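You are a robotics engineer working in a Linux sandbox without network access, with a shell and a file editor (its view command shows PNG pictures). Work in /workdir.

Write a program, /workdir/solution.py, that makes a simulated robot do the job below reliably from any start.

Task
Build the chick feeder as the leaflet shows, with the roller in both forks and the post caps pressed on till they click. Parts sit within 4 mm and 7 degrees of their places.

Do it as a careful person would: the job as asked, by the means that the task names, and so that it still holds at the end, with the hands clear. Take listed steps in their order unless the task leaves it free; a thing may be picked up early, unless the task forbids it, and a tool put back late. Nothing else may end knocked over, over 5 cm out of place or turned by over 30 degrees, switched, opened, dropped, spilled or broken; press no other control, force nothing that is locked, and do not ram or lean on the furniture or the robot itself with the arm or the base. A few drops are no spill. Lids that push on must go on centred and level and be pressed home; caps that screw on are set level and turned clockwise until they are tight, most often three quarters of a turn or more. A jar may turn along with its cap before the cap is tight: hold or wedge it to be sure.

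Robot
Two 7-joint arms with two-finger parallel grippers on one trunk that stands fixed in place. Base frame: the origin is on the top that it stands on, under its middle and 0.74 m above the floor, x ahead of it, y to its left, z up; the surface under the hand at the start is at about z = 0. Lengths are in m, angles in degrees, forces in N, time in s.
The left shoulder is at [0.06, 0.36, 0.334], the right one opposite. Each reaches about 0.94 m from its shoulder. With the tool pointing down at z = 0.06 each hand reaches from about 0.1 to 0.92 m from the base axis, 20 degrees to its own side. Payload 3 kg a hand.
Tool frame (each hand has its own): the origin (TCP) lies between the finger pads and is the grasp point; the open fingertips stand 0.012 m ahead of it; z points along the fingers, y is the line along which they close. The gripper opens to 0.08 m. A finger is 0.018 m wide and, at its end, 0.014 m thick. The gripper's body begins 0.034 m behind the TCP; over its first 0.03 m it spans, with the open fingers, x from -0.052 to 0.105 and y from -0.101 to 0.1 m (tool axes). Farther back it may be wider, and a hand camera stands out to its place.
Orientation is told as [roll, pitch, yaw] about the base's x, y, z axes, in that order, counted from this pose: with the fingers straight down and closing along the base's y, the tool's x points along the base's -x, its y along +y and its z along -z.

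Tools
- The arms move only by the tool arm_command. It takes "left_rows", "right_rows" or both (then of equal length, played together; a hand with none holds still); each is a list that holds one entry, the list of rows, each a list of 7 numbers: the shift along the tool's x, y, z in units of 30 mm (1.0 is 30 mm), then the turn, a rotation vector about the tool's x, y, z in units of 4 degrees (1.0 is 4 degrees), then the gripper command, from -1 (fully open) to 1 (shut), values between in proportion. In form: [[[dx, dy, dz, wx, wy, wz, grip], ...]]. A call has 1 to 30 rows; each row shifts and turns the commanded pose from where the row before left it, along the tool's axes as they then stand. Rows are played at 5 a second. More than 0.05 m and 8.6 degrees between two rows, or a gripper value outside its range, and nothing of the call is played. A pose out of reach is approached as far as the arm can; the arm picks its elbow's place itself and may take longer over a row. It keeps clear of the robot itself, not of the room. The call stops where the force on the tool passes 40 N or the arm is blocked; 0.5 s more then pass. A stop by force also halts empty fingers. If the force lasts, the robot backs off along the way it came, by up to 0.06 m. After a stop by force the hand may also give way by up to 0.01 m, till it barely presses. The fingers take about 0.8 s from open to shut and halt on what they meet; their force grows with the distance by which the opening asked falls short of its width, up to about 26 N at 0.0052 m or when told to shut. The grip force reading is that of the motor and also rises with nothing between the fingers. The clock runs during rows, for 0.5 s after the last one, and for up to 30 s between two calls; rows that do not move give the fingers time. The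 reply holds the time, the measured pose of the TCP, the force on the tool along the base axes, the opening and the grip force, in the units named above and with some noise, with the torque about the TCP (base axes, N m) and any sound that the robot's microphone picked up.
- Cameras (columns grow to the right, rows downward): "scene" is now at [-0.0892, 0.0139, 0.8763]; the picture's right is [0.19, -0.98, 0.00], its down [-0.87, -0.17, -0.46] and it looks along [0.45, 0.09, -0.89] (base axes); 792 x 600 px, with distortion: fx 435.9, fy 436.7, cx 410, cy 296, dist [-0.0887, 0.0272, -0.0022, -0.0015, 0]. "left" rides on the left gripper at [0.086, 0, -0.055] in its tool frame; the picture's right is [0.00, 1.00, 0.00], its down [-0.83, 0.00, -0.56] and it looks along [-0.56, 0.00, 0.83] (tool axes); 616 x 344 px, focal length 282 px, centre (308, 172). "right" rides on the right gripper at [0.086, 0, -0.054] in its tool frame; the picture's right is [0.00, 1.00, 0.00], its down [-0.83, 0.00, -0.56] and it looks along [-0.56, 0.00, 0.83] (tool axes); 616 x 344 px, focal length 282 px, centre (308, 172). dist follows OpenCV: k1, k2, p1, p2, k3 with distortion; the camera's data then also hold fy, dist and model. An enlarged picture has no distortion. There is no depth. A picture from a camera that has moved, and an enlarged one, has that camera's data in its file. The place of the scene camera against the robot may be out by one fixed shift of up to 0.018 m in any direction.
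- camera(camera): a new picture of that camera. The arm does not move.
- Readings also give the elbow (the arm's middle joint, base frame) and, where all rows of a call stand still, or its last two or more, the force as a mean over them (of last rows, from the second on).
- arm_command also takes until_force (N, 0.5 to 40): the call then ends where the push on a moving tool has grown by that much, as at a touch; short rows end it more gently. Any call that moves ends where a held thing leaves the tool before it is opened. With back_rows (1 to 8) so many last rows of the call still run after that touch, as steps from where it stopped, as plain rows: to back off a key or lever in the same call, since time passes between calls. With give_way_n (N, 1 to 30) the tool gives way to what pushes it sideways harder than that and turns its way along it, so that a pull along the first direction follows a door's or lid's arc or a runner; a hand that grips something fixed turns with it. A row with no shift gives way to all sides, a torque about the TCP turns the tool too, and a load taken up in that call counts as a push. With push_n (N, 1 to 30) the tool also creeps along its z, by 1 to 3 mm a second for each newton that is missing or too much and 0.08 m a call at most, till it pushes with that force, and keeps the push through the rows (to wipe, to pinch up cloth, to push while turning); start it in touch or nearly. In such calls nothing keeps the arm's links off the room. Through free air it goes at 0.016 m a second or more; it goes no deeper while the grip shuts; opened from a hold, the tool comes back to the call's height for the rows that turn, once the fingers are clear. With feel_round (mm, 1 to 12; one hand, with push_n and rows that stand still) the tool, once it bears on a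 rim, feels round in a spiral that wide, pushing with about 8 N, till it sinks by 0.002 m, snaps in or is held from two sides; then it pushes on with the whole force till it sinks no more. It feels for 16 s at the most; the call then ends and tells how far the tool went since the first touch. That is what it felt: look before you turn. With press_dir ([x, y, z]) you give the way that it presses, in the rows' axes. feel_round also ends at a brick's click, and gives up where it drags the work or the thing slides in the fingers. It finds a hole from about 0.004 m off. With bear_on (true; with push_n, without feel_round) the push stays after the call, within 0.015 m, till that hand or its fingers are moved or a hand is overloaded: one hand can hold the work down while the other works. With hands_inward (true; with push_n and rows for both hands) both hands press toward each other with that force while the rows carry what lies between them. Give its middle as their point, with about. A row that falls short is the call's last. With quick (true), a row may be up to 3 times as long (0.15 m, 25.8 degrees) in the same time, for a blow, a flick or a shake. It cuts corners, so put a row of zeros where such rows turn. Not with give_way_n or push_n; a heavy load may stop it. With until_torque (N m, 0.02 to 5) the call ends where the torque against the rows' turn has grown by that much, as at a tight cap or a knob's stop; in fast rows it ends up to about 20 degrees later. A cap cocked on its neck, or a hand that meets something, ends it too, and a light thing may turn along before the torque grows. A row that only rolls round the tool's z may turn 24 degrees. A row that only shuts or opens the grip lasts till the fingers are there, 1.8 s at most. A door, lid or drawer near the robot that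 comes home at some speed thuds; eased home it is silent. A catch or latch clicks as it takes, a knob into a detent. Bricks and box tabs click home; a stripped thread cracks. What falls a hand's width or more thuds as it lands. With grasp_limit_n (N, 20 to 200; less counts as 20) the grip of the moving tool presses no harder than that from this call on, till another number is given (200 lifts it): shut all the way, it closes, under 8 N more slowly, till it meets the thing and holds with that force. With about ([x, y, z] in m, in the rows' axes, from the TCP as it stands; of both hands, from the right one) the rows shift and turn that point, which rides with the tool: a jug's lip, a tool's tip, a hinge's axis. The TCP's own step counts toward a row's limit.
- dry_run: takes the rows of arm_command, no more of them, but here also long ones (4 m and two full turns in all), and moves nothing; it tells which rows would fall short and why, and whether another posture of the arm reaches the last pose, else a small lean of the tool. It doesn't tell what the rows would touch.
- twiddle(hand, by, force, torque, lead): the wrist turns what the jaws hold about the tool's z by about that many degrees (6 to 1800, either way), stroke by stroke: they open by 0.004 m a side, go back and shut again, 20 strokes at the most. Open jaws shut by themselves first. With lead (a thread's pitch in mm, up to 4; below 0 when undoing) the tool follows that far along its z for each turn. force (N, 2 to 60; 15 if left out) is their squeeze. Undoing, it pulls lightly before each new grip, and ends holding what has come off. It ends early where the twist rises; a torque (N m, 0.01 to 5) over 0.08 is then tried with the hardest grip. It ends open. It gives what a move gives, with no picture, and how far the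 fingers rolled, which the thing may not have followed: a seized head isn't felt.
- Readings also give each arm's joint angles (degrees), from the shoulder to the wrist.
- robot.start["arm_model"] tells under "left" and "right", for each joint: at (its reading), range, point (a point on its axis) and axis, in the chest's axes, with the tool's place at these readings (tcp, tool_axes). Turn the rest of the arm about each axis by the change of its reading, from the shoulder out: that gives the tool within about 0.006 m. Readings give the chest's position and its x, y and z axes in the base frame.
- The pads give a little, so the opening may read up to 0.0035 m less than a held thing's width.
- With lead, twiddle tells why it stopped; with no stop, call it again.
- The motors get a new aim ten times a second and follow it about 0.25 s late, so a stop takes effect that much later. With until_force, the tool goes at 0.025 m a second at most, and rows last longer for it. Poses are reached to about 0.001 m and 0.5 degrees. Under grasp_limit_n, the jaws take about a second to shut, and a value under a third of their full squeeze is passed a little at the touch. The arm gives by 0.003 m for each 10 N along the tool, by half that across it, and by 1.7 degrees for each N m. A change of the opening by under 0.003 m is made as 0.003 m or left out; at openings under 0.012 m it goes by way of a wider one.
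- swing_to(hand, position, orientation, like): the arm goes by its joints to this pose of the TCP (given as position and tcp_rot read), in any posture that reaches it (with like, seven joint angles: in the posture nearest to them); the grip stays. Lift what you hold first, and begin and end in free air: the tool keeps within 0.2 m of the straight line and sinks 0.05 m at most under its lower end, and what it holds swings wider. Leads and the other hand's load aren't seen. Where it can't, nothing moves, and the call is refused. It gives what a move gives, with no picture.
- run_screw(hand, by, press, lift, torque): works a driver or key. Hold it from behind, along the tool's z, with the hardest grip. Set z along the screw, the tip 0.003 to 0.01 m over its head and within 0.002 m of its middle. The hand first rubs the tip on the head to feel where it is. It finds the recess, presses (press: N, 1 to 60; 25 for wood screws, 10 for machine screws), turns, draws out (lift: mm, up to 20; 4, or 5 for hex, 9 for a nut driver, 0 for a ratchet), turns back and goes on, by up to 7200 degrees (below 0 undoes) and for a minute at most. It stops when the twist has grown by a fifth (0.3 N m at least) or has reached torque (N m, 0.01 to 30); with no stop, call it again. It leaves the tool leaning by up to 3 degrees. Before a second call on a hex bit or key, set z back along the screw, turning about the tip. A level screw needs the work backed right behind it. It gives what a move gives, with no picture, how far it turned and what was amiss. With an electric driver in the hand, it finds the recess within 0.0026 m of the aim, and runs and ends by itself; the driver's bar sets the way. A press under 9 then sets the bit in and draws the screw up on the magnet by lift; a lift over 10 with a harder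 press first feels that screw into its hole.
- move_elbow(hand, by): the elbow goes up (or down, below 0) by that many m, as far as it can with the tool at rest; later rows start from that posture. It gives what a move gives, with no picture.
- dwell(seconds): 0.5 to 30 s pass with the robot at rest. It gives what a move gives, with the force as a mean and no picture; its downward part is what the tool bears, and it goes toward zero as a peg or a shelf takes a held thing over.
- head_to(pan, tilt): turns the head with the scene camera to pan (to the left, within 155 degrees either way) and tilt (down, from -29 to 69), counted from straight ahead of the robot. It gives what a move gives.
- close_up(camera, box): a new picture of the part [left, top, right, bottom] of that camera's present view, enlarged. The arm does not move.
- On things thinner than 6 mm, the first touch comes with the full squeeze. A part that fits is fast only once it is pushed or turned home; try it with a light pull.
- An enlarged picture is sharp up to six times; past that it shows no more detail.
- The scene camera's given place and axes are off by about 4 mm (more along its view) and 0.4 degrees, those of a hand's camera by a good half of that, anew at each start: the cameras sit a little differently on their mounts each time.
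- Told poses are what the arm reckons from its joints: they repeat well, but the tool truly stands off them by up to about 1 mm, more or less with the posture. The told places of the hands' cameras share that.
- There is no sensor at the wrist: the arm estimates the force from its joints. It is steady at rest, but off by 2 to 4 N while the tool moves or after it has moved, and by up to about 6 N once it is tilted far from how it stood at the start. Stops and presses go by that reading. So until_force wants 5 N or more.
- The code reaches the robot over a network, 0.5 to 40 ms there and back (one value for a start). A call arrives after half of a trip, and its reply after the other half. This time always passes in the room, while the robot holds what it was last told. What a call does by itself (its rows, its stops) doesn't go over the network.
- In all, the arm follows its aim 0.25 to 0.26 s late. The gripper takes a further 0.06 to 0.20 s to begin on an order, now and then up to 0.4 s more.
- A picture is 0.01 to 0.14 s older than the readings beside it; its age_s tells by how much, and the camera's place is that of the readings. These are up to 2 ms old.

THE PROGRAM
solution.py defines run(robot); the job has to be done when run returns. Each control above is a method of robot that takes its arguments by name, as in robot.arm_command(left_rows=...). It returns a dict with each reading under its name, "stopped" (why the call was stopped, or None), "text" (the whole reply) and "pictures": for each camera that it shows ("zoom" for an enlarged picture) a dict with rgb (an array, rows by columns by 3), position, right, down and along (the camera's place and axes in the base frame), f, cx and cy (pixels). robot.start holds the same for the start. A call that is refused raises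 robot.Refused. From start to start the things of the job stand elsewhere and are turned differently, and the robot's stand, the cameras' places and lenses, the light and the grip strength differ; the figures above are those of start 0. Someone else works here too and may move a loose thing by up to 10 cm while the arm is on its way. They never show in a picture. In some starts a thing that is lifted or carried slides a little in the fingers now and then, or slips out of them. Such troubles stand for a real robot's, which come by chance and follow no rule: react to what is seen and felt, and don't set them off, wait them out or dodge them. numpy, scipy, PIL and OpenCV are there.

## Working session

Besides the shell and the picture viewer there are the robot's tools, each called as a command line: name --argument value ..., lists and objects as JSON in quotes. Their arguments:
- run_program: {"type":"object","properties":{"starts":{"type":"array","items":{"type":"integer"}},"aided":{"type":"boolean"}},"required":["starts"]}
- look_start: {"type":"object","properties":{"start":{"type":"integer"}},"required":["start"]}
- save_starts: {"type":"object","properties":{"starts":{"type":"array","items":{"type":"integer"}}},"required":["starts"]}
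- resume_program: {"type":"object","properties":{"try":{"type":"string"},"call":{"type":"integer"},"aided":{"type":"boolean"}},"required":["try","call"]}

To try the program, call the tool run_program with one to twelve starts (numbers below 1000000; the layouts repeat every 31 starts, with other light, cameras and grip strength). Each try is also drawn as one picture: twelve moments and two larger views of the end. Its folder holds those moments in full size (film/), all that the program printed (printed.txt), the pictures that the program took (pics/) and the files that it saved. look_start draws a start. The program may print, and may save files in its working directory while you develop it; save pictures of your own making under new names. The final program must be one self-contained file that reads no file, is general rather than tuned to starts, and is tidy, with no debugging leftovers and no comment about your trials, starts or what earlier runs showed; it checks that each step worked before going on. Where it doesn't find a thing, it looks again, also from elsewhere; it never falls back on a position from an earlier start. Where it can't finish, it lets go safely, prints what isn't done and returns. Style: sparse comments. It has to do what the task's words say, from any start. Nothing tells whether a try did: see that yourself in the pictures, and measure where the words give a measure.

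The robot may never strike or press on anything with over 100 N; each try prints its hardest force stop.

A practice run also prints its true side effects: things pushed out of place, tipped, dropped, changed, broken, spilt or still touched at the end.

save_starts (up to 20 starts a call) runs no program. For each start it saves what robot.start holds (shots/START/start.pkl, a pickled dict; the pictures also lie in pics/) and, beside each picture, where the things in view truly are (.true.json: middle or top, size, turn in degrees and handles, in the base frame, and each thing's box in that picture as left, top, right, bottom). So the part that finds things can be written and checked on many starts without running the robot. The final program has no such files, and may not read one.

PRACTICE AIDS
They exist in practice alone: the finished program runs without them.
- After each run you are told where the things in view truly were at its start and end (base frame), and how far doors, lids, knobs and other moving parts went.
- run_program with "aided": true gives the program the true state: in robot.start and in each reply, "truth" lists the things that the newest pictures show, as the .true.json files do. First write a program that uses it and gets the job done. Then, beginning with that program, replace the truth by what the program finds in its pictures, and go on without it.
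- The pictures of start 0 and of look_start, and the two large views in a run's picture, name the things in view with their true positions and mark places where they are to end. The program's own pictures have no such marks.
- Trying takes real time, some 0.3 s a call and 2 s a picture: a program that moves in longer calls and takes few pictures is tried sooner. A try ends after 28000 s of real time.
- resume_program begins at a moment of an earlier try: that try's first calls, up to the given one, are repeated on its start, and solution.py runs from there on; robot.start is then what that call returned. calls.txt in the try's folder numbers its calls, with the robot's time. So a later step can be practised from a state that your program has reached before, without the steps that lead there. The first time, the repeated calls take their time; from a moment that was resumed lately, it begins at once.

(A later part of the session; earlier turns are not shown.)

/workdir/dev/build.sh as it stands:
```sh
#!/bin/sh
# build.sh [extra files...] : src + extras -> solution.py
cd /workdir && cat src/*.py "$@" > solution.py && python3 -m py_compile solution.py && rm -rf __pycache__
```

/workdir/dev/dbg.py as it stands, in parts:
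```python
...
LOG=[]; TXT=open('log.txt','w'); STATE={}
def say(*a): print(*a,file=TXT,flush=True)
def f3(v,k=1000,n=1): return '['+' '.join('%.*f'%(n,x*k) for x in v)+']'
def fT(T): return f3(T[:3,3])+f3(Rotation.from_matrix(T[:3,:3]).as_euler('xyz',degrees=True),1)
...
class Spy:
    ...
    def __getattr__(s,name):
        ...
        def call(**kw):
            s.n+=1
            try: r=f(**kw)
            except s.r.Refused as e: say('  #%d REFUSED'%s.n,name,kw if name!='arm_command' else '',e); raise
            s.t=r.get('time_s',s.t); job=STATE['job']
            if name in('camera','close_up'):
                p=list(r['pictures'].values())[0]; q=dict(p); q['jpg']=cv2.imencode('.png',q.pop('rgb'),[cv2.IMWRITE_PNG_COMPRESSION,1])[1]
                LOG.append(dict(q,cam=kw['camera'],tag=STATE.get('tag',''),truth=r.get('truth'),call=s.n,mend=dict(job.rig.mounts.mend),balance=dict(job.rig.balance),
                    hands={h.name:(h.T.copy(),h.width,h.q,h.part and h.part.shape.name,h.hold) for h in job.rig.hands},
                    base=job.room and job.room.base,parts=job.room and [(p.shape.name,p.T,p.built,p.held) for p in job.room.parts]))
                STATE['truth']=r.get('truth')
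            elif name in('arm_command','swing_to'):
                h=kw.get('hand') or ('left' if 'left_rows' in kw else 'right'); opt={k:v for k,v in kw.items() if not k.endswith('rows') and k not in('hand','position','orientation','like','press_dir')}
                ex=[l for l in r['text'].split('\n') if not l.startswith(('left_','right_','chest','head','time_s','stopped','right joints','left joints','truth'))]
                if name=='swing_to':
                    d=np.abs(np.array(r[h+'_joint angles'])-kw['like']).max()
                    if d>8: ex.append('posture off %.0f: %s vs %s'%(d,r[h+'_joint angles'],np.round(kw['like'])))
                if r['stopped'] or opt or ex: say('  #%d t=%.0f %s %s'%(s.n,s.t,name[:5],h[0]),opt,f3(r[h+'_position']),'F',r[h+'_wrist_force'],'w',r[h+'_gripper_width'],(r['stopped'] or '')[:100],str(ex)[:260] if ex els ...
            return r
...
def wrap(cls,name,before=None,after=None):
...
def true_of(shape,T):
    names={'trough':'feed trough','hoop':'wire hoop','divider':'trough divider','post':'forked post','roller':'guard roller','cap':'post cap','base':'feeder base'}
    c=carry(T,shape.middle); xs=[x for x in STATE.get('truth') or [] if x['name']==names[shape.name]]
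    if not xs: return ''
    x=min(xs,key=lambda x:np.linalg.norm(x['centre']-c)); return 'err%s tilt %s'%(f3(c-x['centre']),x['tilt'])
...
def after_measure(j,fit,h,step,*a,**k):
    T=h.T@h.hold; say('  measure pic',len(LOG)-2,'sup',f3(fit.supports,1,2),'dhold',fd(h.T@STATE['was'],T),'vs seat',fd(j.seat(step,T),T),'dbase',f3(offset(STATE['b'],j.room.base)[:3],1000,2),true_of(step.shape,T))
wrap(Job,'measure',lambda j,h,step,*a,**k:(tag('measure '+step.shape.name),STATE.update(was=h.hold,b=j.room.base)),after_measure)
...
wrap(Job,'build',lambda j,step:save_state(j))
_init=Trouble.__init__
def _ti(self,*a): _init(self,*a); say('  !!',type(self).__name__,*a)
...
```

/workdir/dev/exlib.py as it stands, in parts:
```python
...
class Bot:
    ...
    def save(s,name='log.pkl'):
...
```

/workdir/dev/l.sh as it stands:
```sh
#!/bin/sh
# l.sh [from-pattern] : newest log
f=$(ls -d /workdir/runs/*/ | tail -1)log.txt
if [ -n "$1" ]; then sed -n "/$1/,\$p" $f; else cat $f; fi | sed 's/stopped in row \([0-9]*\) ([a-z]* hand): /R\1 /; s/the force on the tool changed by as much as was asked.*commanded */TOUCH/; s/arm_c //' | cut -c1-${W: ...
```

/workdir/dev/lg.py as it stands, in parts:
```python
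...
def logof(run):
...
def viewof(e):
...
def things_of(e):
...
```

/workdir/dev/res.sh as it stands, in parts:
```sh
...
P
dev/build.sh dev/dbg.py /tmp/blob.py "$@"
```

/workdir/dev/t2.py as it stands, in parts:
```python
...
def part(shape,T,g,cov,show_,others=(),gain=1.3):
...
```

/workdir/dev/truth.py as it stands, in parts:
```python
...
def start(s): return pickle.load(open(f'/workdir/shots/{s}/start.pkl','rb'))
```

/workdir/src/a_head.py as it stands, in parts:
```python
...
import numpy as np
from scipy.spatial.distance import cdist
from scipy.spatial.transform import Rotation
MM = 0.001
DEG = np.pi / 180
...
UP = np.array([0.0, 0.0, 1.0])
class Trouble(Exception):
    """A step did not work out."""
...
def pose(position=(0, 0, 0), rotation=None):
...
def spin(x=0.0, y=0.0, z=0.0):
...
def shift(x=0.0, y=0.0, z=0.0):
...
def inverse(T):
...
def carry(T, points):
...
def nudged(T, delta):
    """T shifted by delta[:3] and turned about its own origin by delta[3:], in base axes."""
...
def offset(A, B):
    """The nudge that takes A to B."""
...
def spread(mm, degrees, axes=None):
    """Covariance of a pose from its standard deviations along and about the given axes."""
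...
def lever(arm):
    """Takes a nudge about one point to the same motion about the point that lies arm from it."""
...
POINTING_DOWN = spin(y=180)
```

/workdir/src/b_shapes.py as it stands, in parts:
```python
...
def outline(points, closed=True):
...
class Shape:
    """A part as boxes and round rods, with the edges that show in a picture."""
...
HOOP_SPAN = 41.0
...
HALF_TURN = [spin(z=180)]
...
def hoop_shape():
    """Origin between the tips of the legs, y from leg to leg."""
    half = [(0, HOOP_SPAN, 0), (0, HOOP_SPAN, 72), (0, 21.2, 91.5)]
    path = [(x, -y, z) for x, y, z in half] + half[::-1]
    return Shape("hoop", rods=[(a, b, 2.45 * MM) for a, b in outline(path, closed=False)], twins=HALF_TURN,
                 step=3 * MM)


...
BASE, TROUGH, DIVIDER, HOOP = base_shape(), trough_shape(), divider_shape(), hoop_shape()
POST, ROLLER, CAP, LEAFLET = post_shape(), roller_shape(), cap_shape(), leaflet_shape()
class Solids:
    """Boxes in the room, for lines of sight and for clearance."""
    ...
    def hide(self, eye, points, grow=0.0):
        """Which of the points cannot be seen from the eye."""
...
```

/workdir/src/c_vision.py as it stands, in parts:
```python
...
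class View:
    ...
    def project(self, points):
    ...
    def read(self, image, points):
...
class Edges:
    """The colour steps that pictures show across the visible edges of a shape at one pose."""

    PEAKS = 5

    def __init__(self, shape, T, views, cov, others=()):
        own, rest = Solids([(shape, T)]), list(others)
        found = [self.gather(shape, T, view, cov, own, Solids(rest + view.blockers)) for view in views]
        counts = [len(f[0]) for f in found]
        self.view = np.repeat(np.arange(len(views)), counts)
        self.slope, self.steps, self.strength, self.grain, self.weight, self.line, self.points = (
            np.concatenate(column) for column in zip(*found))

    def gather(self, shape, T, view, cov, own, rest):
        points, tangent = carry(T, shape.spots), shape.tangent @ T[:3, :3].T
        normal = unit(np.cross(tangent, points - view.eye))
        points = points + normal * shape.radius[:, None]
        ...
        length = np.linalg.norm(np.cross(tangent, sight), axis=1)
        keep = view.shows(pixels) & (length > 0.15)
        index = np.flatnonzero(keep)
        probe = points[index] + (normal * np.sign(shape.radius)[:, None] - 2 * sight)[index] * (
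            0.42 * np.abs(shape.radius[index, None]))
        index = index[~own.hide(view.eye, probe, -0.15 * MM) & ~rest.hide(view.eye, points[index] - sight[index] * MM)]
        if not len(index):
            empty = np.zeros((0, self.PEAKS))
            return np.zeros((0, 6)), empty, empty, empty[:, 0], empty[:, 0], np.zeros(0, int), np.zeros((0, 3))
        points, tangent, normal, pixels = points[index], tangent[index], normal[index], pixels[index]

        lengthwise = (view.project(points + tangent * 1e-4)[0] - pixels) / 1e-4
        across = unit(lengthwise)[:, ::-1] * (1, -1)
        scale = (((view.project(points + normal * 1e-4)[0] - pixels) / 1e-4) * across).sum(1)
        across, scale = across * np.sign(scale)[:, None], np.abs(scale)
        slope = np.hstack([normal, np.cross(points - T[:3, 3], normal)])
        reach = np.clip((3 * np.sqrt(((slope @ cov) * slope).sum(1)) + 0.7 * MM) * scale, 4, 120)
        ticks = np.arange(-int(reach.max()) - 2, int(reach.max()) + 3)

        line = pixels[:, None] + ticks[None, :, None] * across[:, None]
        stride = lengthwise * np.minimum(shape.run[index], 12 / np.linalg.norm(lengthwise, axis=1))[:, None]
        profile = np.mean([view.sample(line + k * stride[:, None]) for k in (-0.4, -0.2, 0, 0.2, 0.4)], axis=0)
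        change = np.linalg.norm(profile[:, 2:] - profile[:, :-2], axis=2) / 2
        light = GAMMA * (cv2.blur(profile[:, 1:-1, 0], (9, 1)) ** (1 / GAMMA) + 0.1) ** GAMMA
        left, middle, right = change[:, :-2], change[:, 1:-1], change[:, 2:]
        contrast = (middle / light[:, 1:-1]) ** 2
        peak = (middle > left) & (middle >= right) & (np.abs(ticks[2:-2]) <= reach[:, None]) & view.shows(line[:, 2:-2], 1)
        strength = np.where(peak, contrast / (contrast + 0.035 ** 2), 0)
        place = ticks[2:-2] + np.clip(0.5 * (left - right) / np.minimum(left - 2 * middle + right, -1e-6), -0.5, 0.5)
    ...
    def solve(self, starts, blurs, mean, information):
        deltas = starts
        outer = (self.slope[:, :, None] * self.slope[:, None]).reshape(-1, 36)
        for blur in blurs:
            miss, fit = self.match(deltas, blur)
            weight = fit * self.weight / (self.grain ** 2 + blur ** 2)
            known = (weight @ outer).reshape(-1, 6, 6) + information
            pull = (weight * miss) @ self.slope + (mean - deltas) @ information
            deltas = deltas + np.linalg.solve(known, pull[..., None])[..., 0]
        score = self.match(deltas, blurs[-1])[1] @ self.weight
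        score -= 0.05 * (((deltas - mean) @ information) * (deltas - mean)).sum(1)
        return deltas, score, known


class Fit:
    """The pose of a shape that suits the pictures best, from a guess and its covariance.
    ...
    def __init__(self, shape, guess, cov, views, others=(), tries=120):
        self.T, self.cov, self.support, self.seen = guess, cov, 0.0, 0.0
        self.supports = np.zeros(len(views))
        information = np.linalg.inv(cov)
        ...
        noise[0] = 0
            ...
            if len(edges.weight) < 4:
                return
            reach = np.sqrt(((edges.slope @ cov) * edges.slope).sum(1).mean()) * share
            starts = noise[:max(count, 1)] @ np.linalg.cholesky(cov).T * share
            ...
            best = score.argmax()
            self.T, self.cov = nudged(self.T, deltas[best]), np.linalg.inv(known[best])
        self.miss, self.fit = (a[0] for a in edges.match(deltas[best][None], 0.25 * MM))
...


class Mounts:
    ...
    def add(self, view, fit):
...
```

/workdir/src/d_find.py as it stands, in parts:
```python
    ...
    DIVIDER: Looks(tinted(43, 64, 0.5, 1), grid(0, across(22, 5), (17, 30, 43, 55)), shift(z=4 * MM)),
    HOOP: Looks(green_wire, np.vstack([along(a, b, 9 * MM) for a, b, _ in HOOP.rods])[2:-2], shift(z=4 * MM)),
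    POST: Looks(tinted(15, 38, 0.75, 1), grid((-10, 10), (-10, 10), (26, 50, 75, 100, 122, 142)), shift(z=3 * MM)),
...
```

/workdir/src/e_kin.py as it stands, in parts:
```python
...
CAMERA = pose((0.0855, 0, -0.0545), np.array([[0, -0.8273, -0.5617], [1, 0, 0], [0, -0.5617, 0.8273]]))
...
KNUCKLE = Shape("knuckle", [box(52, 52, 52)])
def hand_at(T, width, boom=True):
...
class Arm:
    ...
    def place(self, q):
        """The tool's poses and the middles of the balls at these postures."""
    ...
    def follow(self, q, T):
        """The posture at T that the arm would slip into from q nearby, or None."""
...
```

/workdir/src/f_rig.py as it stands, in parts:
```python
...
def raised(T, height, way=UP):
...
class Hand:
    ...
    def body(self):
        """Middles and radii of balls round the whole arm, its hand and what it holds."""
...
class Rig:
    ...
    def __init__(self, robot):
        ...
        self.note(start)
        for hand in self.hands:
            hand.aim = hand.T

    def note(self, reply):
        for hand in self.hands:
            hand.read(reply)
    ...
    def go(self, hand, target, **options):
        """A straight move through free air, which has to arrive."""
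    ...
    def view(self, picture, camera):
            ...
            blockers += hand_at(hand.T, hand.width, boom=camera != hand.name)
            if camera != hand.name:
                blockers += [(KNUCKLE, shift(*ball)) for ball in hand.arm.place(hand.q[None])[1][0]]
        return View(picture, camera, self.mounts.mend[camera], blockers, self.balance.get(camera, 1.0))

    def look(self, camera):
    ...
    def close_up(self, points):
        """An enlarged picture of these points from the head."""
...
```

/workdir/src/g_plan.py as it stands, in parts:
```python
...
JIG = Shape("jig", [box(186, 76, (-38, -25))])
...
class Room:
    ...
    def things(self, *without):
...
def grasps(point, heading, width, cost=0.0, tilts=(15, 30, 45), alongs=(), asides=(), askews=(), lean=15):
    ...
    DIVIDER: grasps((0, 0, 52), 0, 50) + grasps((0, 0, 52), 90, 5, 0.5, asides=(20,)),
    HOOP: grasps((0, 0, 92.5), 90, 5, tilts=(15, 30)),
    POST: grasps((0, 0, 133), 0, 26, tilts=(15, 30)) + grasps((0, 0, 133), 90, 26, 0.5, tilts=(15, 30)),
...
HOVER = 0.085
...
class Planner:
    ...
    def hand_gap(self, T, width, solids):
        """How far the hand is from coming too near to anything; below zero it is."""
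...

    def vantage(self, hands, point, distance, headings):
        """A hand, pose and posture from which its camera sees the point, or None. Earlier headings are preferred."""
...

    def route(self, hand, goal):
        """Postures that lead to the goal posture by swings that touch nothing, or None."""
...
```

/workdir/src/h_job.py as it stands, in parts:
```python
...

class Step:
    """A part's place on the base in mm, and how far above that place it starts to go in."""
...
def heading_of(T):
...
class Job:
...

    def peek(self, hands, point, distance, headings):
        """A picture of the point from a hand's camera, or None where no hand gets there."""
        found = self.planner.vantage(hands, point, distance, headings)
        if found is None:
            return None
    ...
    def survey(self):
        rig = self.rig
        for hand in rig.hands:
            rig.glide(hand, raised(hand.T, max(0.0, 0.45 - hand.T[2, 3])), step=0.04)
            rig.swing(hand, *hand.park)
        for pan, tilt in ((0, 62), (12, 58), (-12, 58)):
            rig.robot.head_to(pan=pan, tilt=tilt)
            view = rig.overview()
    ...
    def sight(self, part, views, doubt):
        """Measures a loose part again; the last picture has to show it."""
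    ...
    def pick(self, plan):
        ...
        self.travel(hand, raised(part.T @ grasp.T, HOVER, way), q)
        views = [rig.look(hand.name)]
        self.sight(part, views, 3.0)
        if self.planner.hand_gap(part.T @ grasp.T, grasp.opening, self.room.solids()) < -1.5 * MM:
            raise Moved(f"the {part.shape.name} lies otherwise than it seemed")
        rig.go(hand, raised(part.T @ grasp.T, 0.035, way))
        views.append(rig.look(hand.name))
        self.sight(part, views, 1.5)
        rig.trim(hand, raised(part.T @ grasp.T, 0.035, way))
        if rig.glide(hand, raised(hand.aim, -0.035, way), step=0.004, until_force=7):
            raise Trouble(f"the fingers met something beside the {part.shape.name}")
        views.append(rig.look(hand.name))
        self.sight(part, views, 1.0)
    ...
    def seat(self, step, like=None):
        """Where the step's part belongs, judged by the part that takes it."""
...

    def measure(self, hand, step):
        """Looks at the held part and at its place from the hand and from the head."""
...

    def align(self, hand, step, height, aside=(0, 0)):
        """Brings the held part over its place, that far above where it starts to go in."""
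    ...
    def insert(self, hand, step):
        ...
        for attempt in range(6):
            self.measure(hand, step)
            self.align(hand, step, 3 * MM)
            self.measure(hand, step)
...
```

run_program --starts '[0]' --aided true

```text
start 0: the program ran to its end; ended at 199 s after 204 calls; force stops 0; side effects: feed hoop0 is still touched; picture: runs/017_start0/film.png
truly, at the start (base frame, m): feed trough middle [0.217, 0.078, 0.02], turned 73.0 degrees; wire hoop middle [0.415, -0.15, 0.052], turned -90.0 degrees; wire hoop middle [0.415, -0.194, 0.052], turned -90.0 degrees; wire hoop middle [0.415, -0.238, 0.052], turned -90.0 degrees; wire hoop middle [0.415, -0.282, 0.052], turned -90.0 degrees; wire hoop middle [0.415, -0.326, 0.052], turned -90.0 degrees; trough divider middle [0.28, -0.15, 0.033], turned -90.0 degrees; forked post middle [0.375, 0.48, 0.076], turned -90.0 degrees; trough divider middle [0.28, -0.2, 0.033], turned -90.0 degrees; forked post middle [0.375, 0.405, 0.076], turned -90.0 degrees; guard roller middle [0.34, 0.335, 0.017], turned 0.0 degrees; post cap middle [0.511, -0.026, 0.009], turned -123.0 degrees; post cap middle [0.275, -0.345, 0.009], turned -86.0 degrees; leaflet middle [0.667, 0.109, 0.133], turned -85.0 degrees; feeder base middle [0.385, 0.09, 0.019], turned -90.0 degrees
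truly, at the end (base frame, m): feed trough middle [0.384, 0.09, 0.051], turned 90.0 degrees; wire hoop middle [0.382, -0.005, 0.089], turned -90.0 degrees; wire hoop middle [0.415, -0.194, 0.052], turned -90.0 degrees; wire hoop middle [0.415, -0.238, 0.052], turned -90.0 degrees; wire hoop middle [0.415, -0.282, 0.052], turned -90.0 degrees; wire hoop middle [0.415, -0.326, 0.052], turned -90.0 degrees; trough divider middle [0.385, 0.066, 0.063], turned -90.0 degrees; forked post middle [0.375, 0.48, 0.076], turned -90.0 degrees; trough divider middle [0.384, 0.114, 0.063], turned -90.0 degrees; forked post middle [0.375, 0.405, 0.076], turned -90.0 degrees; guard roller middle [0.34, 0.335, 0.017], turned 0.0 degrees; post cap middle [0.511, -0.026, 0.009], turned -123.0 degrees; post cap middle [0.275, -0.345, 0.009], turned -86.0 degrees; feeder base middle [0.385, 0.09, 0.019], turned -90.0 degrees; leaflet middle [0.667, 0.109, 0.133], turned -85.0 degrees
 1490, in insert
    raise Trouble(f"the {step.shape.name} does not go in")
<run_path>.Trouble: the hoop does not go in
```

```bash
cd /workdir && dev/l.sh "PICK hoop" | head -34; ls runs/017*/state*
```

```text
#130 t=153 PICK hoop left cost 0.3 tool [0.0 0.0 92.5][0.0 -0.0 90.0] part [416.1 -147.4 3.9][0.2 3.2 -90.0]
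  sight pic 51 [1.23 1.13 0.17][-0.18 0.24 0.18] err[2.3 1.3 -1.0] tilt 3
  sight pic 52 [0.02 0.28 0.34][0.13 -0.17 0.05] err[2.2 1.5 -0.7] tilt 3
  #138 t=161 l {'until_force': 7} [417.6 -151.3 96.7] F [0.8, 1.6, 0.7] w 0.0235  
  sight pic 53 [-0.13 0.00 0.59][-0.02 -0.53 -0.07] err[1.7 1.5 -0.1] tilt 3
  held [3.7] hold vs nominal [-0.49 0.33 -0.03][0.00 -0.14 0.09]
  measure pic 54 sup [0.70 0.60] dhold [1.47 0.13 -0.17][-0.12 -0.68 0.00] vs seat [0.99 -0.27 61.92][-0.10 -0.80 0.11] dbase [0.19 -0.04 0.01] err[2.9 0.9 0.0] tilt 1
  measure pic 56 sup [0.69 0.74] dhold [0.59 -0.83 0.20][-0.64 -0.30 -0.00] vs seat [1.00 -0.68 25.36][-0.64 -0.50 0.01] dbase [0.02 -0.16 -0.05] err[3.2 0.7 0.4] tilt 1
  #154 t=173 l {'until_force': 6} [385.2 -5.9 132.6] F [1.1, 0.6, 0.7] w 0.0037 R4 TOUCHp 
  lower ->24.1 (entry 22) True
  measure pic 58 sup [0.68 0.74] dhold [-0.22 0.23 0.15][0.12 0.08 -0.03] vs seat [0.25 -0.06 27.47][-0.11 0.09 -0.01] dbase [0.04 0.06 0.02] err[2.9 1.0 0.6] tilt 2
  measure pic 60 sup [0.67 0.78] dhold [0.12 0.01 0.19][-0.06 -0.07 -0.04] vs seat [0.15 0.08 24.70][-0.07 0.11 -0.06] dbase [-0.05 0.13 0.05] err[2.8 1.2 -0.1] tilt 2
  #162 t=177 l {'until_force': 6} [385.1 -5.8 132.5] F [0.6, 1.6, 0.9] w 0.0037 R3 TOUCHp 
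  lower ->24.2 (entry 22) True
  measure pic 62 sup [0.71 0.82] dhold [0.10 -0.25 0.27][0.20 -0.06 0.11] vs seat [0.02 0.27 28.61][0.03 -0.04 0.06] dbase [0.10 -0.50 -0.04] err[2.6 0.8 0.7] tilt 2
  measure pic 64 sup [0.66 0.75] dhold [-0.03 0.08 0.20][-0.10 -0.01 -0.14] vs seat [0.26 0.19 24.87][0.04 -0.05 -0.10] dbase [-0.18 0.11 0.04] err[2.7 0.9 1.0] tilt 2
  #169 t=180 l {'until_force': 6} [384.4 -6.4 132.2] F [1.8, 1.7, 0.9] w 0.0037 R5 TOUCHp 
  lower ->24.4 (entry 22) True
  measure pic 66 sup [0.69 0.72] dhold [0.40 0.53 0.18][0.25 -0.19 -0.06] vs seat [-0.52 0.78 27.45][0.18 0.05 -0.16] dbase [0.10 0.18 0.09] err[3.1 0.5 0.7] tilt 2
  measure pic 68 sup [0.69 0.75] dhold [0.57 0.20 0.07][0.19 -0.25 -0.02] vs seat [0.04 -0.43 24.72][0.37 -0.21 -0.17] dbase [0.04 -0.08 -0.09] err[3.5 0.0 0.9] tilt 2
  #179 t=185 l {'until_force': 6} [384.4 -6.0 132.3] F [0.9, 0.5, 0.9] w 0.0037 R4 TOUCHp 
  lower ->24.7 (entry 22) True
  measure pic 70 sup [0.74 0.78] dhold [0.16 0.00 0.21][0.18 -0.11 -0.10] vs seat [0.58 -0.09 28.14][0.04 -0.32 -0.25] dbase [-0.07 -0.03 -0.11] err[2.8 0.6 1.2] tilt 2
  measure pic 72 sup [0.79 0.82] dhold [1.00 0.75 0.17][0.53 -0.44 -0.17] vs seat [0.51 0.28 24.95][0.58 -0.25 -0.45] dbase [0.02 0.08 0.14] err[2.9 0.6 1.1] tilt 2
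  #192 t=192 l {'until_force': 6} [383.4 -5.9 131.9] F [1.5, 1.1, 0.8] w 0.0037 R4 TOUCHp 
  lower ->24.6 (entry 22) True
  measure pic 74 sup [0.68 0.78] dhold [1.12 0.32 0.16][-0.03 -0.51 -0.06] vs seat [-0.06 0.23 28.08][0.04 -0.46 -0.09] dbase [0.22 0.08 -0.07] err[3.4 0.1 2.2] tilt 1
  measure pic 76 sup [0.70 0.76] dhold [0.47 0.05 0.06][0.07 -0.28 0.05] vs seat [1.11 0.41 25.27][0.10 -0.24 -0.04] dbase [-0.20 -0.14 -0.13] err[3.5 0.1 1.2] tilt 1
  #203 t=198 l {'until_force': 6} [384.3 -5.7 132.3] F [1.5, 0.6, 1.4] w 0.0037 R4 TOUCHp 
  lower ->25.5 (entry 22) True
  !! Trouble the hoop does not go in
Traceback (most recent call last):
  File "solution.py", line 1613, in run
    try: _run(spy)
runs/017_start0/state_102.pkl
runs/017_start0/state_130.pkl
runs/017_start0/state_30.pkl
runs/017_start0/state_63.pkl
```

```bash
cd /workdir/dev && cat > t17.py <<'E'
from lg import *
L=logof(sys.argv[1]); ims=[]
def crop(v,im,p,half,sc):
    c=np.rint(v.project(p)[0]).astype(int); h=half
    pad=cv2.copyMakeBorder(im,400,400,400,400,0); x=pad[c[1]+400-h:c[1]+400+h,c[0]+400-h:c[0]+400+h]
    return cv2.resize(x,None,fx=sc,fy=sc,interpolation=cv2.INTER_CUBIC)
e=L[56]; v=viewof(e); P,H=things_of(e); T=H[0][1]
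im=np.clip(v.rgb*1.4,0,255).astype(np.uint8)
e2=L[57]; v2=viewof(e2); im2=np.clip(v2.rgb*1.4,0,255).astype(np.uint8)
a=im; b=cv2.resize(im2,None,fx=344/600,fy=344/600,interpolation=cv2.INTER_AREA)
tips=[carry(T,(0,s*.041,0)) for s in(-1,1)]
ims=[crop(v,im,t,30,5) for t in tips]+[crop(v2,im2,t,50,3) for t in tips]
top=np.hstack([a,b]); bot=np.hstack(ims)
W=max(top.shape[1],bot.shape[1]); f=lambda x:cv2.copyMakeBorder(x,0,0,0,W-x.shape[1],0)
Image.fromarray(np.vstack([f(top),f(bot)])).save('m.png')
E
python3 t17.py 017
```

```text
(no output)
```

View /workdir/dev/m.png

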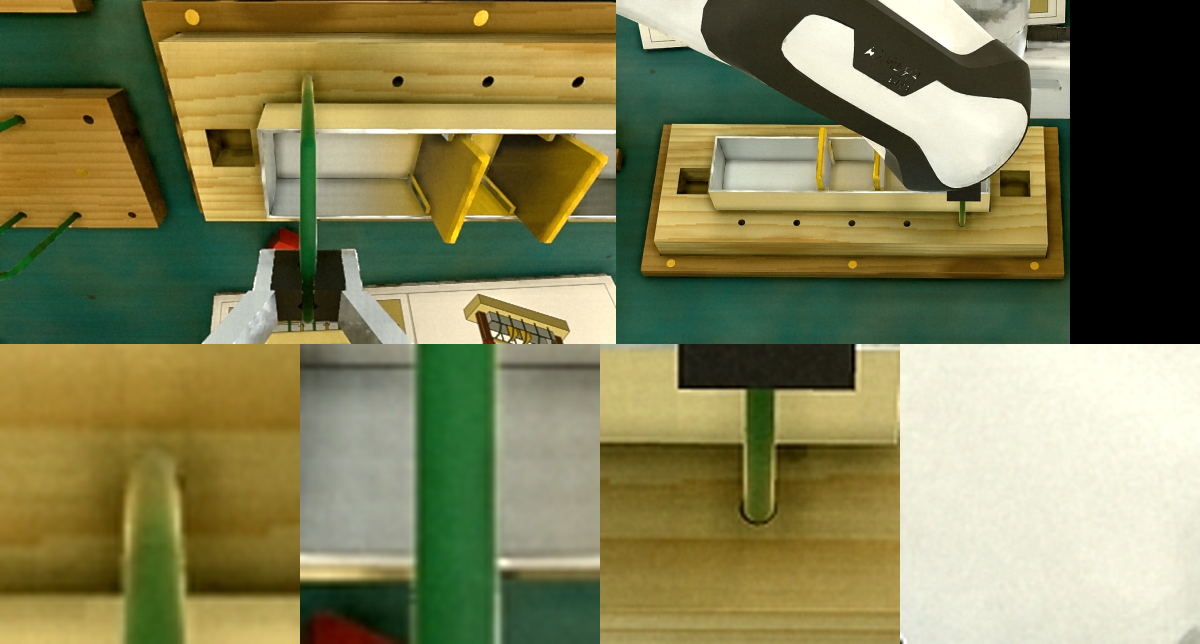

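```bash
cd /workdir/dev && python3 - <<'E'
from lg import *
for x in things(0):
    if x['name'] not in globals().setdefault('seen',set()): seen.add(x['name']); print({k:v for k,v in x.items() if k not in('box',)})
L=logof('017')
for k in (51,53,54,56,58,60,76):
    e=L[k]; T=e['hands']['left'][0]; x=[x for x in e['truth'] if x['name']=='wire hoop']; x=min(x,key=lambda x:np.linalg.norm(np.array(x['centre'])[:2]-T[:2,3]))
    print(k,fmt(T),x['centre'],x.get('size'),x['tilt'],np.round(carry(inverse(T),x['centre'])*1000,1))
# neighbours seen obliquely
V=[viewof(L[k]) for k in (51,52,53)]; P,H=things_of(L[51])
for s,T in P:
    if s is HOOP:
        f=Fit(HOOP,T,spread((2,2,2),(2,2,2)),V,[x for x in P if x[1] is not T]); print(fmt(f.T),np.round(f.supports,2),sd(f.cov))
E
```

```text
{'name': 'feed trough', 'centre': [0.217, 0.078, 0.02], 'size': [0.24, 0.056, 0.04], 'yaw': 73.0, 'tilt': 0, 'foot_top_z': [0.0, 0.04]}
{'name': 'wire hoop', 'centre': [0.415, -0.15, 0.052], 'size': [0.005, 0.089, 0.096], 'yaw': -90.0, 'tilt': 3, 'foot_top_z': [0.004, 0.1]}
{'name': 'trough divider', 'centre': [0.28, -0.15, 0.033], 'size': [0.005, 0.05, 0.058], 'yaw': -90.0, 'tilt': 0, 'foot_top_z': [0.004, 0.062]}
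{'name': 'forked post', 'centre': [0.375, 0.48, 0.076], 'size': [0.026, 0.026, 0.145], 'yaw': -90.0, 'tilt': 0, 'foot_top_z': [0.003, 0.148]}
{'name': 'guard roller', 'centre': [0.34, 0.335, 0.017], 'size': [0.306, 0.026, 0.026], 'yaw': 0.0, 'tilt': 0, 'foot_top_z': [0.004, 0.03]}
{'name': 'post cap', 'centre': [0.511, -0.026, 0.009], 'size': [0.034, 0.034, 0.018], 'yaw': -123.0, 'tilt': 0, 'foot_top_z': [0.0, 0.018]}
{'name': 'leaflet', 'centre': [0.667, 0.109, 0.133], 'size': [0.42, 0.193, 0.265], 'yaw': -85.0, 'tilt': 0, 'foot_top_z': [0.0, 0.265]}
{'name': 'feeder base', 'centre': [0.385, 0.09, 0.019], 'size': [0.34, 0.12, 0.038], 'yaw': -90.0, 'tilt': 0, 'foot_top_z': [0.0, 0.038]}
51 [ 415.7 -152.5  180.9] [176.8   0.  179.8] [0.415, -0.15, 0.052] [0.005, 0.089, 0.096] 3 [  0.7  -4.7 128.8]
53 [ 417.6 -151.3   96.7] [ 176.9    0.  -179.8] [0.415, -0.15, 0.052] [0.005, 0.089, 0.096] 3 [ 2.6 -1.1 44.7]
54 [384.6  -5.7 170.7] [-180.     0.  -179.9] [0.383, -0.006, 0.125] [0.005, 0.089, 0.096] 1 [ 1.6 -0.3 45.7]
56 [385.   -5.6 133.9] [179.9  -0.6 180. ] [0.383, -0.006, 0.088] [0.005, 0.089, 0.096] 1 [ 1.5 -0.5 45.9]
58 [385.3  -5.8 135.9] [ 179.5   -1.1 -180. ] [0.383, -0.006, 0.09] [0.005, 0.089, 0.096] 2 [ 1.4 -0.6 45.9]
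60 [385.2  -5.7 133. ] [ 179.4   -1.2 -180. ] [0.383, -0.006, 0.088] [0.005, 0.089, 0.096] 2 [ 1.3 -0.8 45. ]
76 [384.8  -5.6 132.1] [-179.5   -2.7 -179.6] [0.383, -0.005, 0.087] [0.005, 0.089, 0.096] 1 [-0.3  1.  45.1]
[ 415.7  -190.04    3.46] [ -0.07   3.42 -90.08] [0.68 0.6  0.65] [0.54 0.4  0.3  0.26 0.4  0.16]
[ 416.28 -146.01    5.48] [  0.07   3.09 -89.88] [0.73 0.8  0.66] [1.36 0.19 1.29 0.12 1.47 0.13]
[ 415.12 -233.82    4.87] [ -0.18   3.24 -90.35] [0.61 0.64 0.65] [0.36 0.5  0.17 0.31 0.27 0.17]
[ 415.42 -278.09    5.04] [-0.16 -3.07 89.96] [0.54 0.55 0.45] [0.41 0.76 0.35 0.49 0.36 0.3 ]
[ 415.62 -323.91    4.66] [  0.23   2.66 -88.39] [0.49 0.64 0.39] [0.6  1.46 0.89 1.1  0.75 1.08]
```

```bash
cd /workdir && python3 - <<'E'
p='src/c_vision.py'; s=open(p).read()
s=s.replace('''    """The colour steps that pictures show across the visible edges of a shape at one pose."""

    PEAKS = 5
''','''    """The colour steps that pictures show across the visible edges of a shape at one pose.

    A nudge has two more numbers here: how much wider than it is the outline seems, in m and in pixels.
    """

    PEAKS = 5
    SWELL = np.array([0.15 * MM, 0.3])
''')
s=s.replace("return np.zeros((0, 6)), empty","return np.zeros((0, 8)), empty")
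s=s.replace('''        slope = np.hstack([normal, np.cross(points - T[:3, 3], normal)])
        reach = np.clip((3 * np.sqrt(((slope @ cov) * slope).sum(1)) + 0.7 * MM) * scale, 4, 120)
''','''        slope = np.hstack([normal, np.cross(points - T[:3, 3], normal)])
        reach = np.clip((3 * np.sqrt(((slope @ cov) * slope).sum(1)) + 0.7 * MM) * scale, 4, 120)
        covered = [own.hide(view.eye, view.eye + 3 * (points + side * MM * normal - view.eye)) for side in (-0.5, 0.5)]
        outward = np.where(shape.radius[index], np.sign(shape.radius[index]), 1.0 * covered[0] - covered[1])
        slope = np.column_stack([slope, outward, outward / scale])
''')
s=s.replace('''        deltas = starts
        outer = (self.slope[:, :, None] * self.slope[:, None]).reshape(-1, 36)
''','''        deltas, mean = np.pad(starts, ((0, 0), (0, 8 - starts.shape[1]))), np.pad(mean, (0, 2))
        information = block_diag(information, *self.SWELL ** -2)
        outer = (self.slope[:, :, None] * self.slope[:, None]).reshape(-1, 64)
''')
s=s.replace("known = (weight @ outer).reshape(-1, 6, 6) + information","known = (weight @ outer).reshape(-1, 8, 8) + information")
s=s.replace("reach = np.sqrt(((edges.slope @ cov) * edges.slope).sum(1).mean()) * share","reach = np.sqrt(((edges.slope[:, :6] @ cov) * edges.slope[:, :6]).sum(1).mean()) * share")
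s=s.replace("self.T, self.cov = nudged(self.T, deltas[best]), np.linalg.inv(known[best])","self.T, self.cov = nudged(self.T, deltas[best, :6]), np.linalg.inv(known[best])[:6, :6]\n            self.swell = deltas[best, 6:]")
open(p,'w').write(s)
p='src/a_head.py'; s=open(p).read()
s=s.replace("from scipy.spatial.distance","from scipy.linalg import block_diag\nfrom scipy.spatial.distance")
open(p,'w').write(s)
p='src/b_shapes.py'; s=open(p).read()
s=s.replace('''    half = [(0, HOOP_SPAN, 0), (0, HOOP_SPAN, 72), (0, 21.2, 91.5)]
    path = [(x, -y, z) for x, y, z in half] + half[::-1]
    return Shape("hoop", rods=[(a, b, 2.45 * MM) for a, b in outline(path, closed=False)], twins=HALF_TURN,
                 step=3 * MM)
''','''    half = [(0, HOOP_SPAN, 2.5), (0, HOOP_SPAN, 73.2), (0, 21.2, 92.7)]
    path = [(x, -y, z) for x, y, z in half] + half[::-1]
    wire = outline(path, closed=False) + [outline([(-1, y, z), (1, y, z)])[0] for _, y, z in path]
    return Shape("hoop", rods=[(a, b, 2.5 * MM) for a, b in wire], twins=HALF_TURN, step=3 * MM)
''')
open(p,'w').write(s)
p='src/d_find.py'; s=open(p).read()
s=s.replace("for a, b, _ in HOOP.rods])[2:-2], shift(z=4 * MM))","for a, b, _ in HOOP.rods[:5]])[2:-2], shift(z=3.7 * MM))")
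open(p,'w').write(s)
p='src/g_plan.py'; s=open(p).read()
s=s.replace("grasps((0, 0, 92.5), 90, 5","grasps((0, 0, 93.7), 90, 5")
open(p,'w').write(s)
E
cd dev && cat > t18.py <<'E'
from lg import *
L=logof('017')
def truec(e,T):
    c=carry(T,(0,0,0.048)); x=min((x for x in e['truth'] if x['name']=='wire hoop'),key=lambda x:np.linalg.norm(x['centre']-c)); return np.round((c-x['centre'])*1000,1)
V=[viewof(L[k]) for k in (51,52,53)]; P,H=things_of(L[51])
for s,T in P:
    if s is HOOP:
        f=Fit(HOOP,T,spread((2,2,1),(2,2,2)),V,[x for x in P if x[1] is not T]); print(fmt(f.T),np.round(f.supports,2),sd(f.cov),f.swell*(1000,1),truec(L[51],f.T))
for k in range(54,78,2):
    e=L[k]; P,H=things_of(e); Th=e['hands']['left'][0]; T=Th@inverse(shift(z=0.0937)@spin(z=90)@POINTING_DOWN)
    w,h=viewof(e),viewof(L[k+1]); oth=[p for p in P if p[0] is not BASE]+[(HOOP,T)]
    b=Fit(BASE,e['base'],spread((0.7,0.7,0.2),(0.05,0.05,0.15)),[w],oth,tries=30).T
    h.T=b@inverse(Fit(BASE,b,spread(1,.1),[h],oth,tries=30).T)@h.T
    arm=lever(T[:3,3]-Th[:3,3]); cov=arm@spread((1.5,.4,1.),(3,1,.5),Th)@arm.T
    out=[]
    for vs in ([w],[w,h]):
        f=Fit(HOOP,T,cov,vs,P); out+=[np.round(offset(T,f.T)[:3]*1000,1),np.round(offset(T,f.T)[4]/DEG,1),sd(f.cov)[0],np.round(f.swell*(1000,1),2),truec(e,f.T),'|']
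    print(k,*out)
E
python3 t18.py
```

```text
[ 415.3  -189.64    2.42] [ -0.26   3.59 -90.18] [0.58 0.53 0.57] [0.39 0.32 0.29 0.21 0.3  0.15] [-0.067  0.058] [ 0.5  1.3 -1.7]
[ 417.54 -145.87    3.6 ] [  1.75   3.12 -89.86] [0.68 0.71 0.59] [0.52 0.18 0.57 0.12 0.39 0.1 ] [-0.043  0.025] [ 1.1  1.5 -0.5]
[ 415.   -233.49    3.67] [ -0.2    3.4  -90.42] [0.56 0.6  0.61] [0.33 0.46 0.17 0.28 0.25 0.17] [ 0.002 -0.173] [ 0.1  1.7 -0.4]
[ 415.25 -277.69    3.58] [-0.04 -3.39 89.96] [0.5  0.49 0.39] [0.33 0.65 0.3  0.42 0.28 0.28] [-0.026 -0.06 ] [ 0.2  1.5 -0.5]
[ 415.54 -323.46    3.76] [  0.41   2.57 -88.61] [0.44 0.64 0.39] [0.53 1.32 0.67 0.9  0.57 0.96] [-0.024 -0.04 ] [ 0.2  0.4 -0.3]
54 [-0.9  0.6 -1.1] 0.2 0.53 [-0.1  -0.15] [ 0.8  0.8 -1.1] | [-1.3  0.4  0.1] 0.6 0.51 [-0.11 -0.2 ] [0.8 0.8 0.1] |
56 [ 1.8 -0.4  0.6] -0.2 1.36 [-0.04 -0.06] [3.1 0.7 0.8] | [-1.3  0.8 -0.9] 0.2 0.65 [-0.11 -0.22] [ 0.4  1.1 -0.7] |
58 [0.8 1.1 0.9] 0.0 0.85 [-0.06 -0.07] [2.3 1.4 1.1] | [-1.3  1.1 -1. ] 0.1 0.48 [-0.1  -0.22] [ 0.2  1.4 -0.8] |
60 [-1.3  1.2  0.2] 0.5 0.52 [-0.11 -0.15] [ 0.3  1.7 -0.5] | [-1.4  1.3  0.2] 0.5 0.47 [-0.11 -0.21] [ 0.3  1.7 -0.5] |
62 [ 1.5 -0.3  0.6] -0.1 0.86 [-0.03 -0.05] [2.4 0.8 0.5] | [-1.7  0.9 -0.8] 0.4 0.67 [-0.11 -0.22] [-0.3  1.2 -0.9] |
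64 [-1.3  1.1  0.2] 0.4 0.76 [-0.09 -0.12] [0.2 1.4 0.2] | [-1.5  1.2  0.4] 0.4 0.55 [-0.1 -0.2] [-0.   1.4  0.4] |
66 [-0.4  1.5 -0.2] 0.1 0.48 [-0.1  -0.14] [ 0.9  1.  -0.7] | [-0.4  1.7 -0.1] 0.1 0.46 [-0.1  -0.22] [ 0.9  1.  -0.6] |
68 [-0.4  1.9 -0.2] 0.3 0.5 [-0.09 -0.14] [ 1.2  0.6 -0.6] | [-0.4  2.  -0.2] 0.3 0.45 [-0.1  -0.22] [ 1.2  0.7 -0.6] |
70 [-0.7  1.5 -0.1] 0.3 0.5 [-0.07 -0.04] [ 0.1  1.1 -0.4] | [-0.8  2.2 -0.2] 0.2 0.48 [-0.08 -0.15] [-0.   1.4 -0.5] |
72 [0.2 2.3 0.1] 0.1 0.57 [-0.04 -0.01] [ 0.3  1.2 -0.4] | [0.2 3.2 0.2] 0.0 0.51 [-0.08 -0.17] [ 0.2  1.6 -0.3] |
74 [-1.1  2.7 -0.6] 0.5 0.65 [-0.09 -0.1 ] [-0.9  0.6 -0.2] | [-0.9  2.7 -0.7] 0.5 0.61 [-0.08  0.01] [-0.7  0.6 -0.3] |
76 [-1.2  3.1 -0.5] 0.0 0.63 [-0.09 -0.07] [-1.5  0.8 -1.1] | [0.9 1.8 0.8] -0.3 0.57 [-0.08 -0.2 ] [0.3 0.1 0.3] |
```

```bash
cd /workdir/dev && python3 - <<'E'
from lg import *
L=logof('017')
for k,e in enumerate(L):
    if e['cam']=='left' and k>20:
        v=viewof(e); M=inverse(e['hands']['left'][0])@v.told; print(k,fmt(M),e.get('age_s'))
print([k for k in L[60] if k not in('jpg',)],L[60]['position'],L[60]['right'])
E
```

```text
25 [ 85.     0.59 -54.3 ] [-34.21  -0.08  89.99] 0.044
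26 [ 85.09   0.3  -54.25] [-34.18  -0.02  89.94] 0.043
27 [ 85.09   0.4  -54.25] [-34.18  -0.04  89.94] 0.035
28 [ 85.29   0.4  -54.05] [-34.18   0.02  89.97] 0.041
30 [ 85.17   0.49 -54.26] [-34.21  -0.04  89.97] 0.048
32 [ 84.87   0.39 -54.37] [-34.22  -0.06  89.94] 0.039
34 [ 84.67   0.69 -54.57] [-34.2   -0.02  89.95] 0.028
36 [ 85.09   0.25 -54.2 ] [-34.18  -0.01  89.93] 0.036
38 [ 84.91   0.39 -54.35] [-34.17  -0.07  90.02] 0.038
40 [ 85.01   0.6  -54.15] [-34.18  -0.    90.  ] 0.027
41 [ 85.1    0.89 -54.3 ] [-34.25  -0.02  89.99] 0.028
42 [ 85.    0.7 -54.2] [-34.22   0.04  90.01] 0.037
43 [ 85.     0.39 -54.4 ] [-34.18  -0.06  90.  ] 0.046
44 [ 84.91   0.46 -54.1 ] [-34.19  -0.    89.92] 0.023
46 [ 85.21   0.45 -54.25] [-34.19  -0.09  89.94] 0.027
48 [ 85.01   0.75 -54.55] [-34.18  -0.06  89.95] 0.047
50 [ 85.01   0.56 -54.15] [-34.2    0.02  89.97] 0.034
51 [ 85.29   0.54 -54.35] [-34.21  -0.01  89.95] 0.049
52 [ 84.99   0.45 -54.56] [-34.19  -0.01  89.92] 0.047
53 [ 85.11   0.23 -54.27] [-34.21  -0.02  89.98] 0.022
54 [ 84.9    0.75 -54.3 ] [-34.15  -0.07  90.01] 0.018
56 [ 84.97   0.59 -54.41] [-34.13  -0.06  89.93] 0.022
58 [ 85.26   0.57 -54.37] [-34.17   0.01  89.93] 0.042
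60 [ 85.36   0.77 -54.42] [-34.23  -0.06  89.93] 0.03
62 [ 84.86   0.07 -54.28] [-34.16   0.01  89.93] 0.033
64 [ 85.16   0.47 -54.57] [-34.14  -0.08  89.93] 0.05
66 [ 84.96   0.68 -54.64] [-34.19  -0.06  89.98] 0.022
68 [ 84.96   0.58 -54.54] [-34.19  -0.02  90.01] 0.023
70 [ 85.25   0.4  -54.23] [-34.2   -0.08  90.  ] 0.034
72 [ 85.25   0.4  -54.5 ] [-34.2   -0.06  90.01] 0.048
74 [ 84.84   0.7  -54.39] [-34.15  -0.04  89.94] 0.039
76 [ 85.34   0.6  -54.25] [-34.19  -0.02  89.96] 0.047
['position', 'right', 'down', 'along', 'f', 'cx', 'cy', 'age_s', 'cam', 'tag', 'truth', 'call', 'mend', 'balance', 'hands', 'base', 'parts'] [ 0.301 -0.005  0.189] [-0.001  1.     0.009]
```

```bash
cd /workdir && python3 - <<'E'
p='src/f_rig.py'; s=open(p).read()
s=s.replace('''        for hand in self.hands:
            hand.aim = hand.T

''','''        for hand in self.hands:
            hand.aim = hand.T
            hand.lens = carry(inverse(hand.T), start["pictures"][hand.name]["position"])

''')
s=s.replace('''            if camera != hand.name:
                blockers += [(KNUCKLE, shift(*ball)) for ball in hand.arm.place(hand.q[None])[1][0]]
''','''            if camera == hand.name:
                picture = dict(picture, position=carry(hand.T, hand.lens))  # the tool's reading is the finer one
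            else:
                blockers += [(KNUCKLE, shift(*ball)) for ball in hand.arm.place(hand.q[None])[1][0]]
''')
open(p,'w').write(s)
p='src/b_shapes.py'; s=open(p).read()
s=s.replace("rods=[(a, b, 2.5 * MM) for a, b in wire]","rods=[(a, b, 2.42 * MM) for a, b in wire]")
open(p,'w').write(s)
p='src/g_plan.py'; s=open(p).read()
old=s[s.index("    def vantage("):s.index("    def route(")]
new='''    def vantage(self, hands, point, distance, headings, tilts=(0, 15, -15)):
        """A hand, pose and posture from which its camera sees the point, or None. Earlier choices are preferred."""
        options = []
        for hand in hands:
            other = self.rig.other(hand)
            solids = Solids(self.room.bounds + self.room.things() + hand_at(other.T, other.width))
            for (i, heading), (j, tilt) in itertools.product(enumerate(headings), enumerate(tilts)):
                T = shift(*point) @ spin(z=heading) @ spin(y=tilt) @ POINTING_DOWN
                T = T @ shift(*-carry(CAMERA, (0, 0, distance)))
                if solids.hide(carry(T, CAMERA[:3, 3]), point[None] + UP * 0.03)[0]:
                    continue
                found = self.hand_gap(T, hand.width, solids) > 0.025 and self.reach(hand, [T], hand.width, solids, other.body())
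                if found:
                    travel = np.abs(found[1] - hand.q).sum() / 500
                    options.append((found[0] + travel + 4 * i / len(headings) + j / len(tilts), hand, T, found[1]))
        return min(options, key=lambda o: o[0])[1:] if options else None

'''
s=s.replace(old,new)
open(p,'w').write(s)
p='src/h_job.py'; s=open(p).read()
s=s.replace('''    def peek(self, hands, point, distance, headings):
        """A picture of the point from a hand's camera, or None where no hand gets there."""
        found = self.planner.vantage(hands, point, distance, headings)
''','''    def peek(self, hands, point, distance, headings, **options):
        """A picture of the point from a hand's camera, or None where no hand gets there."""
        found = self.planner.vantage(hands, point, distance, headings, **options)
''')
s=s.replace('''        views = [rig.look(hand.name)]
        self.sight(part, views, 3.0)
''','''        views = [rig.look(hand.name)]
        self.sight(part, views, 3.0)
        for side in (-0.06, 0.06) * (grasp.width < 0.01):
            T = hand.aim @ shift(y=side)
            if self.planner.hand_gap(T, hand.width, self.room.solids()) > 0.01 and hand.arm.follow(hand.q, T) is not None:
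                rig.go(hand, T)
                views.append(rig.look(hand.name))
                self.sight(part, views, 2.0)
                rig.go(hand, raised(part.T @ grasp.T, HOVER - 0.02, way))
                break
''')
old=s[s.index("    def measure("):s.index("    def align(")]
new='''    def watch(self, hand, step):
        """Brings the other hand to where it sees the held part from the side."""
        side = heading_of(hand.T) + 90
        headings = [side + turned + half for turned in (0, 20, -20, 40, -40) for half in (0, 180)]
        point = carry(self.seat(step), (0, 0, step.entry))
        for distance in (0.3, 0.36):
            if self.peek([self.rig.other(hand)], point, distance, headings, tilts=(-25, -15, -35)):
                return True
        return False

    def measure(self, hand, step, watched=False):
        """Looks at the held part and at its place from the hand, the head and perhaps the other hand."""
        rig, room, shape = self.rig, self.room, step.shape
        T = hand.T @ hand.hold
        views = [rig.look(hand.name), rig.close_up(np.vstack([carry(T, shape.corners), carry(room.base, BASE.corners)]))]
        views += [rig.look(rig.other(hand).name)] if watched else []
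        others = [t for t in room.things() if t[0] not in (BASE, JIG)] + [(shape, T)]
        was = room.base
        room.base = Fit(BASE, was, spread((0.7, 0.7, 0.2), (0.05, 0.05, 0.15)), views[:1], others, tries=30).T
        for view in views[1:]:
            view.T = room.base @ inverse(Fit(BASE, room.base, spread(1.0, 0.1), [view], others, tries=30).T) @ view.T
        for other in self.steps:
            if other.part:
                other.part.T = room.base @ inverse(was) @ other.part.T
                if (shape, other.shape) in ((DIVIDER, TROUGH), (CAP, POST), (ROLLER, POST)):
                    cov = spread((0.4, 0.4, 0.2), (0.05, 0.05, 0.2) if other.shape is TROUGH else 0.7)
                    other.part.T = Fit(other.shape, other.part.T, cov, views,
                                       room.things(other.part) + [(shape, T)], tries=30).T
        arm, fits = lever(T[:3, 3] - hand.T[:3, 3]), []
        for slip in (0.5, 2, 6):
            cov = spread((slip, 0.3, slip), (2 + slip if shape is HOOP else 0.3, slip, 0.4), hand.T)
            fits.append(Fit(shape, T, arm @ cov @ arm.T, views, room.things(), tries=int(30 + 40 * slip)))
        fit = next(fit for fit in fits if fit.support > max(f.support for f in fits) - 0.03)
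        if fit.support < 0.35:
            raise Trouble(f"the {shape.name} cannot be made out in the fingers")
        hand.hold = inverse(hand.T) @ fit.T
        fit.all = fits
        return fit

'''
s=s.replace(old,new)
s=s.replace('''        rig = self.rig
        for attempt in range(6):
            self.measure(hand, step)
            self.align(hand, step, 3 * MM)
            self.measure(hand, step)
''','''        rig, watched = self.rig, False
        for attempt in range(6):
            self.measure(hand, step, watched)
            self.align(hand, step, 3 * MM)
            watched = watched or (attempt >= WATCH_FROM and self.watch(hand, step))
            self.measure(hand, step, watched)
''')
s=s.replace('''                self.measure(hand, step)
                if self.height''','''                self.measure(hand, step, watched)
                if self.height''')
s=s.replace("class Step:","WATCH_FROM = 1\n\n\nclass Step:")
open(p,'w').write(s)
p='dev/dbg.py'; s=open(p).read()
s=s.replace("say('  measure pic',len(LOG)-2,'sup',f3(fit.supports,1,2),","say('  measure pic',len(LOG)-len(fit.supports),'sup',f3(fit.supports,1,2),f3([f.support for f in fit.all],100,0),")
s=s.replace("c=carry(T,shape.middle);","c=carry(T,(0,0,.048) if shape is HOOP else shape.middle);")
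s=s.replace("LOG.append(dict(q,","hs={h.name:h for h in job.rig.hands}\n                if kw['camera'] in hs: q['position']=carry(hs[kw['camera']].T,hs[kw['camera']].lens)\n                LOG.append(dict(q,")
s=s.replace("_init=Trouble.__init__","wrap(Job,'watch',None,lambda j,r,h,step:say('  watch',r,fT(j.rig.other(h).T@POINTING_DOWN),'t=%.0f'%j.rig.robot.t))\n_init=Trouble.__init__")
open(p,'w').write(s)
E
echo "WATCH_FROM=0" > /tmp/w0.py; dev/build.sh dev/dbg.py /tmp/w0.py
```

```text
(no output)
```

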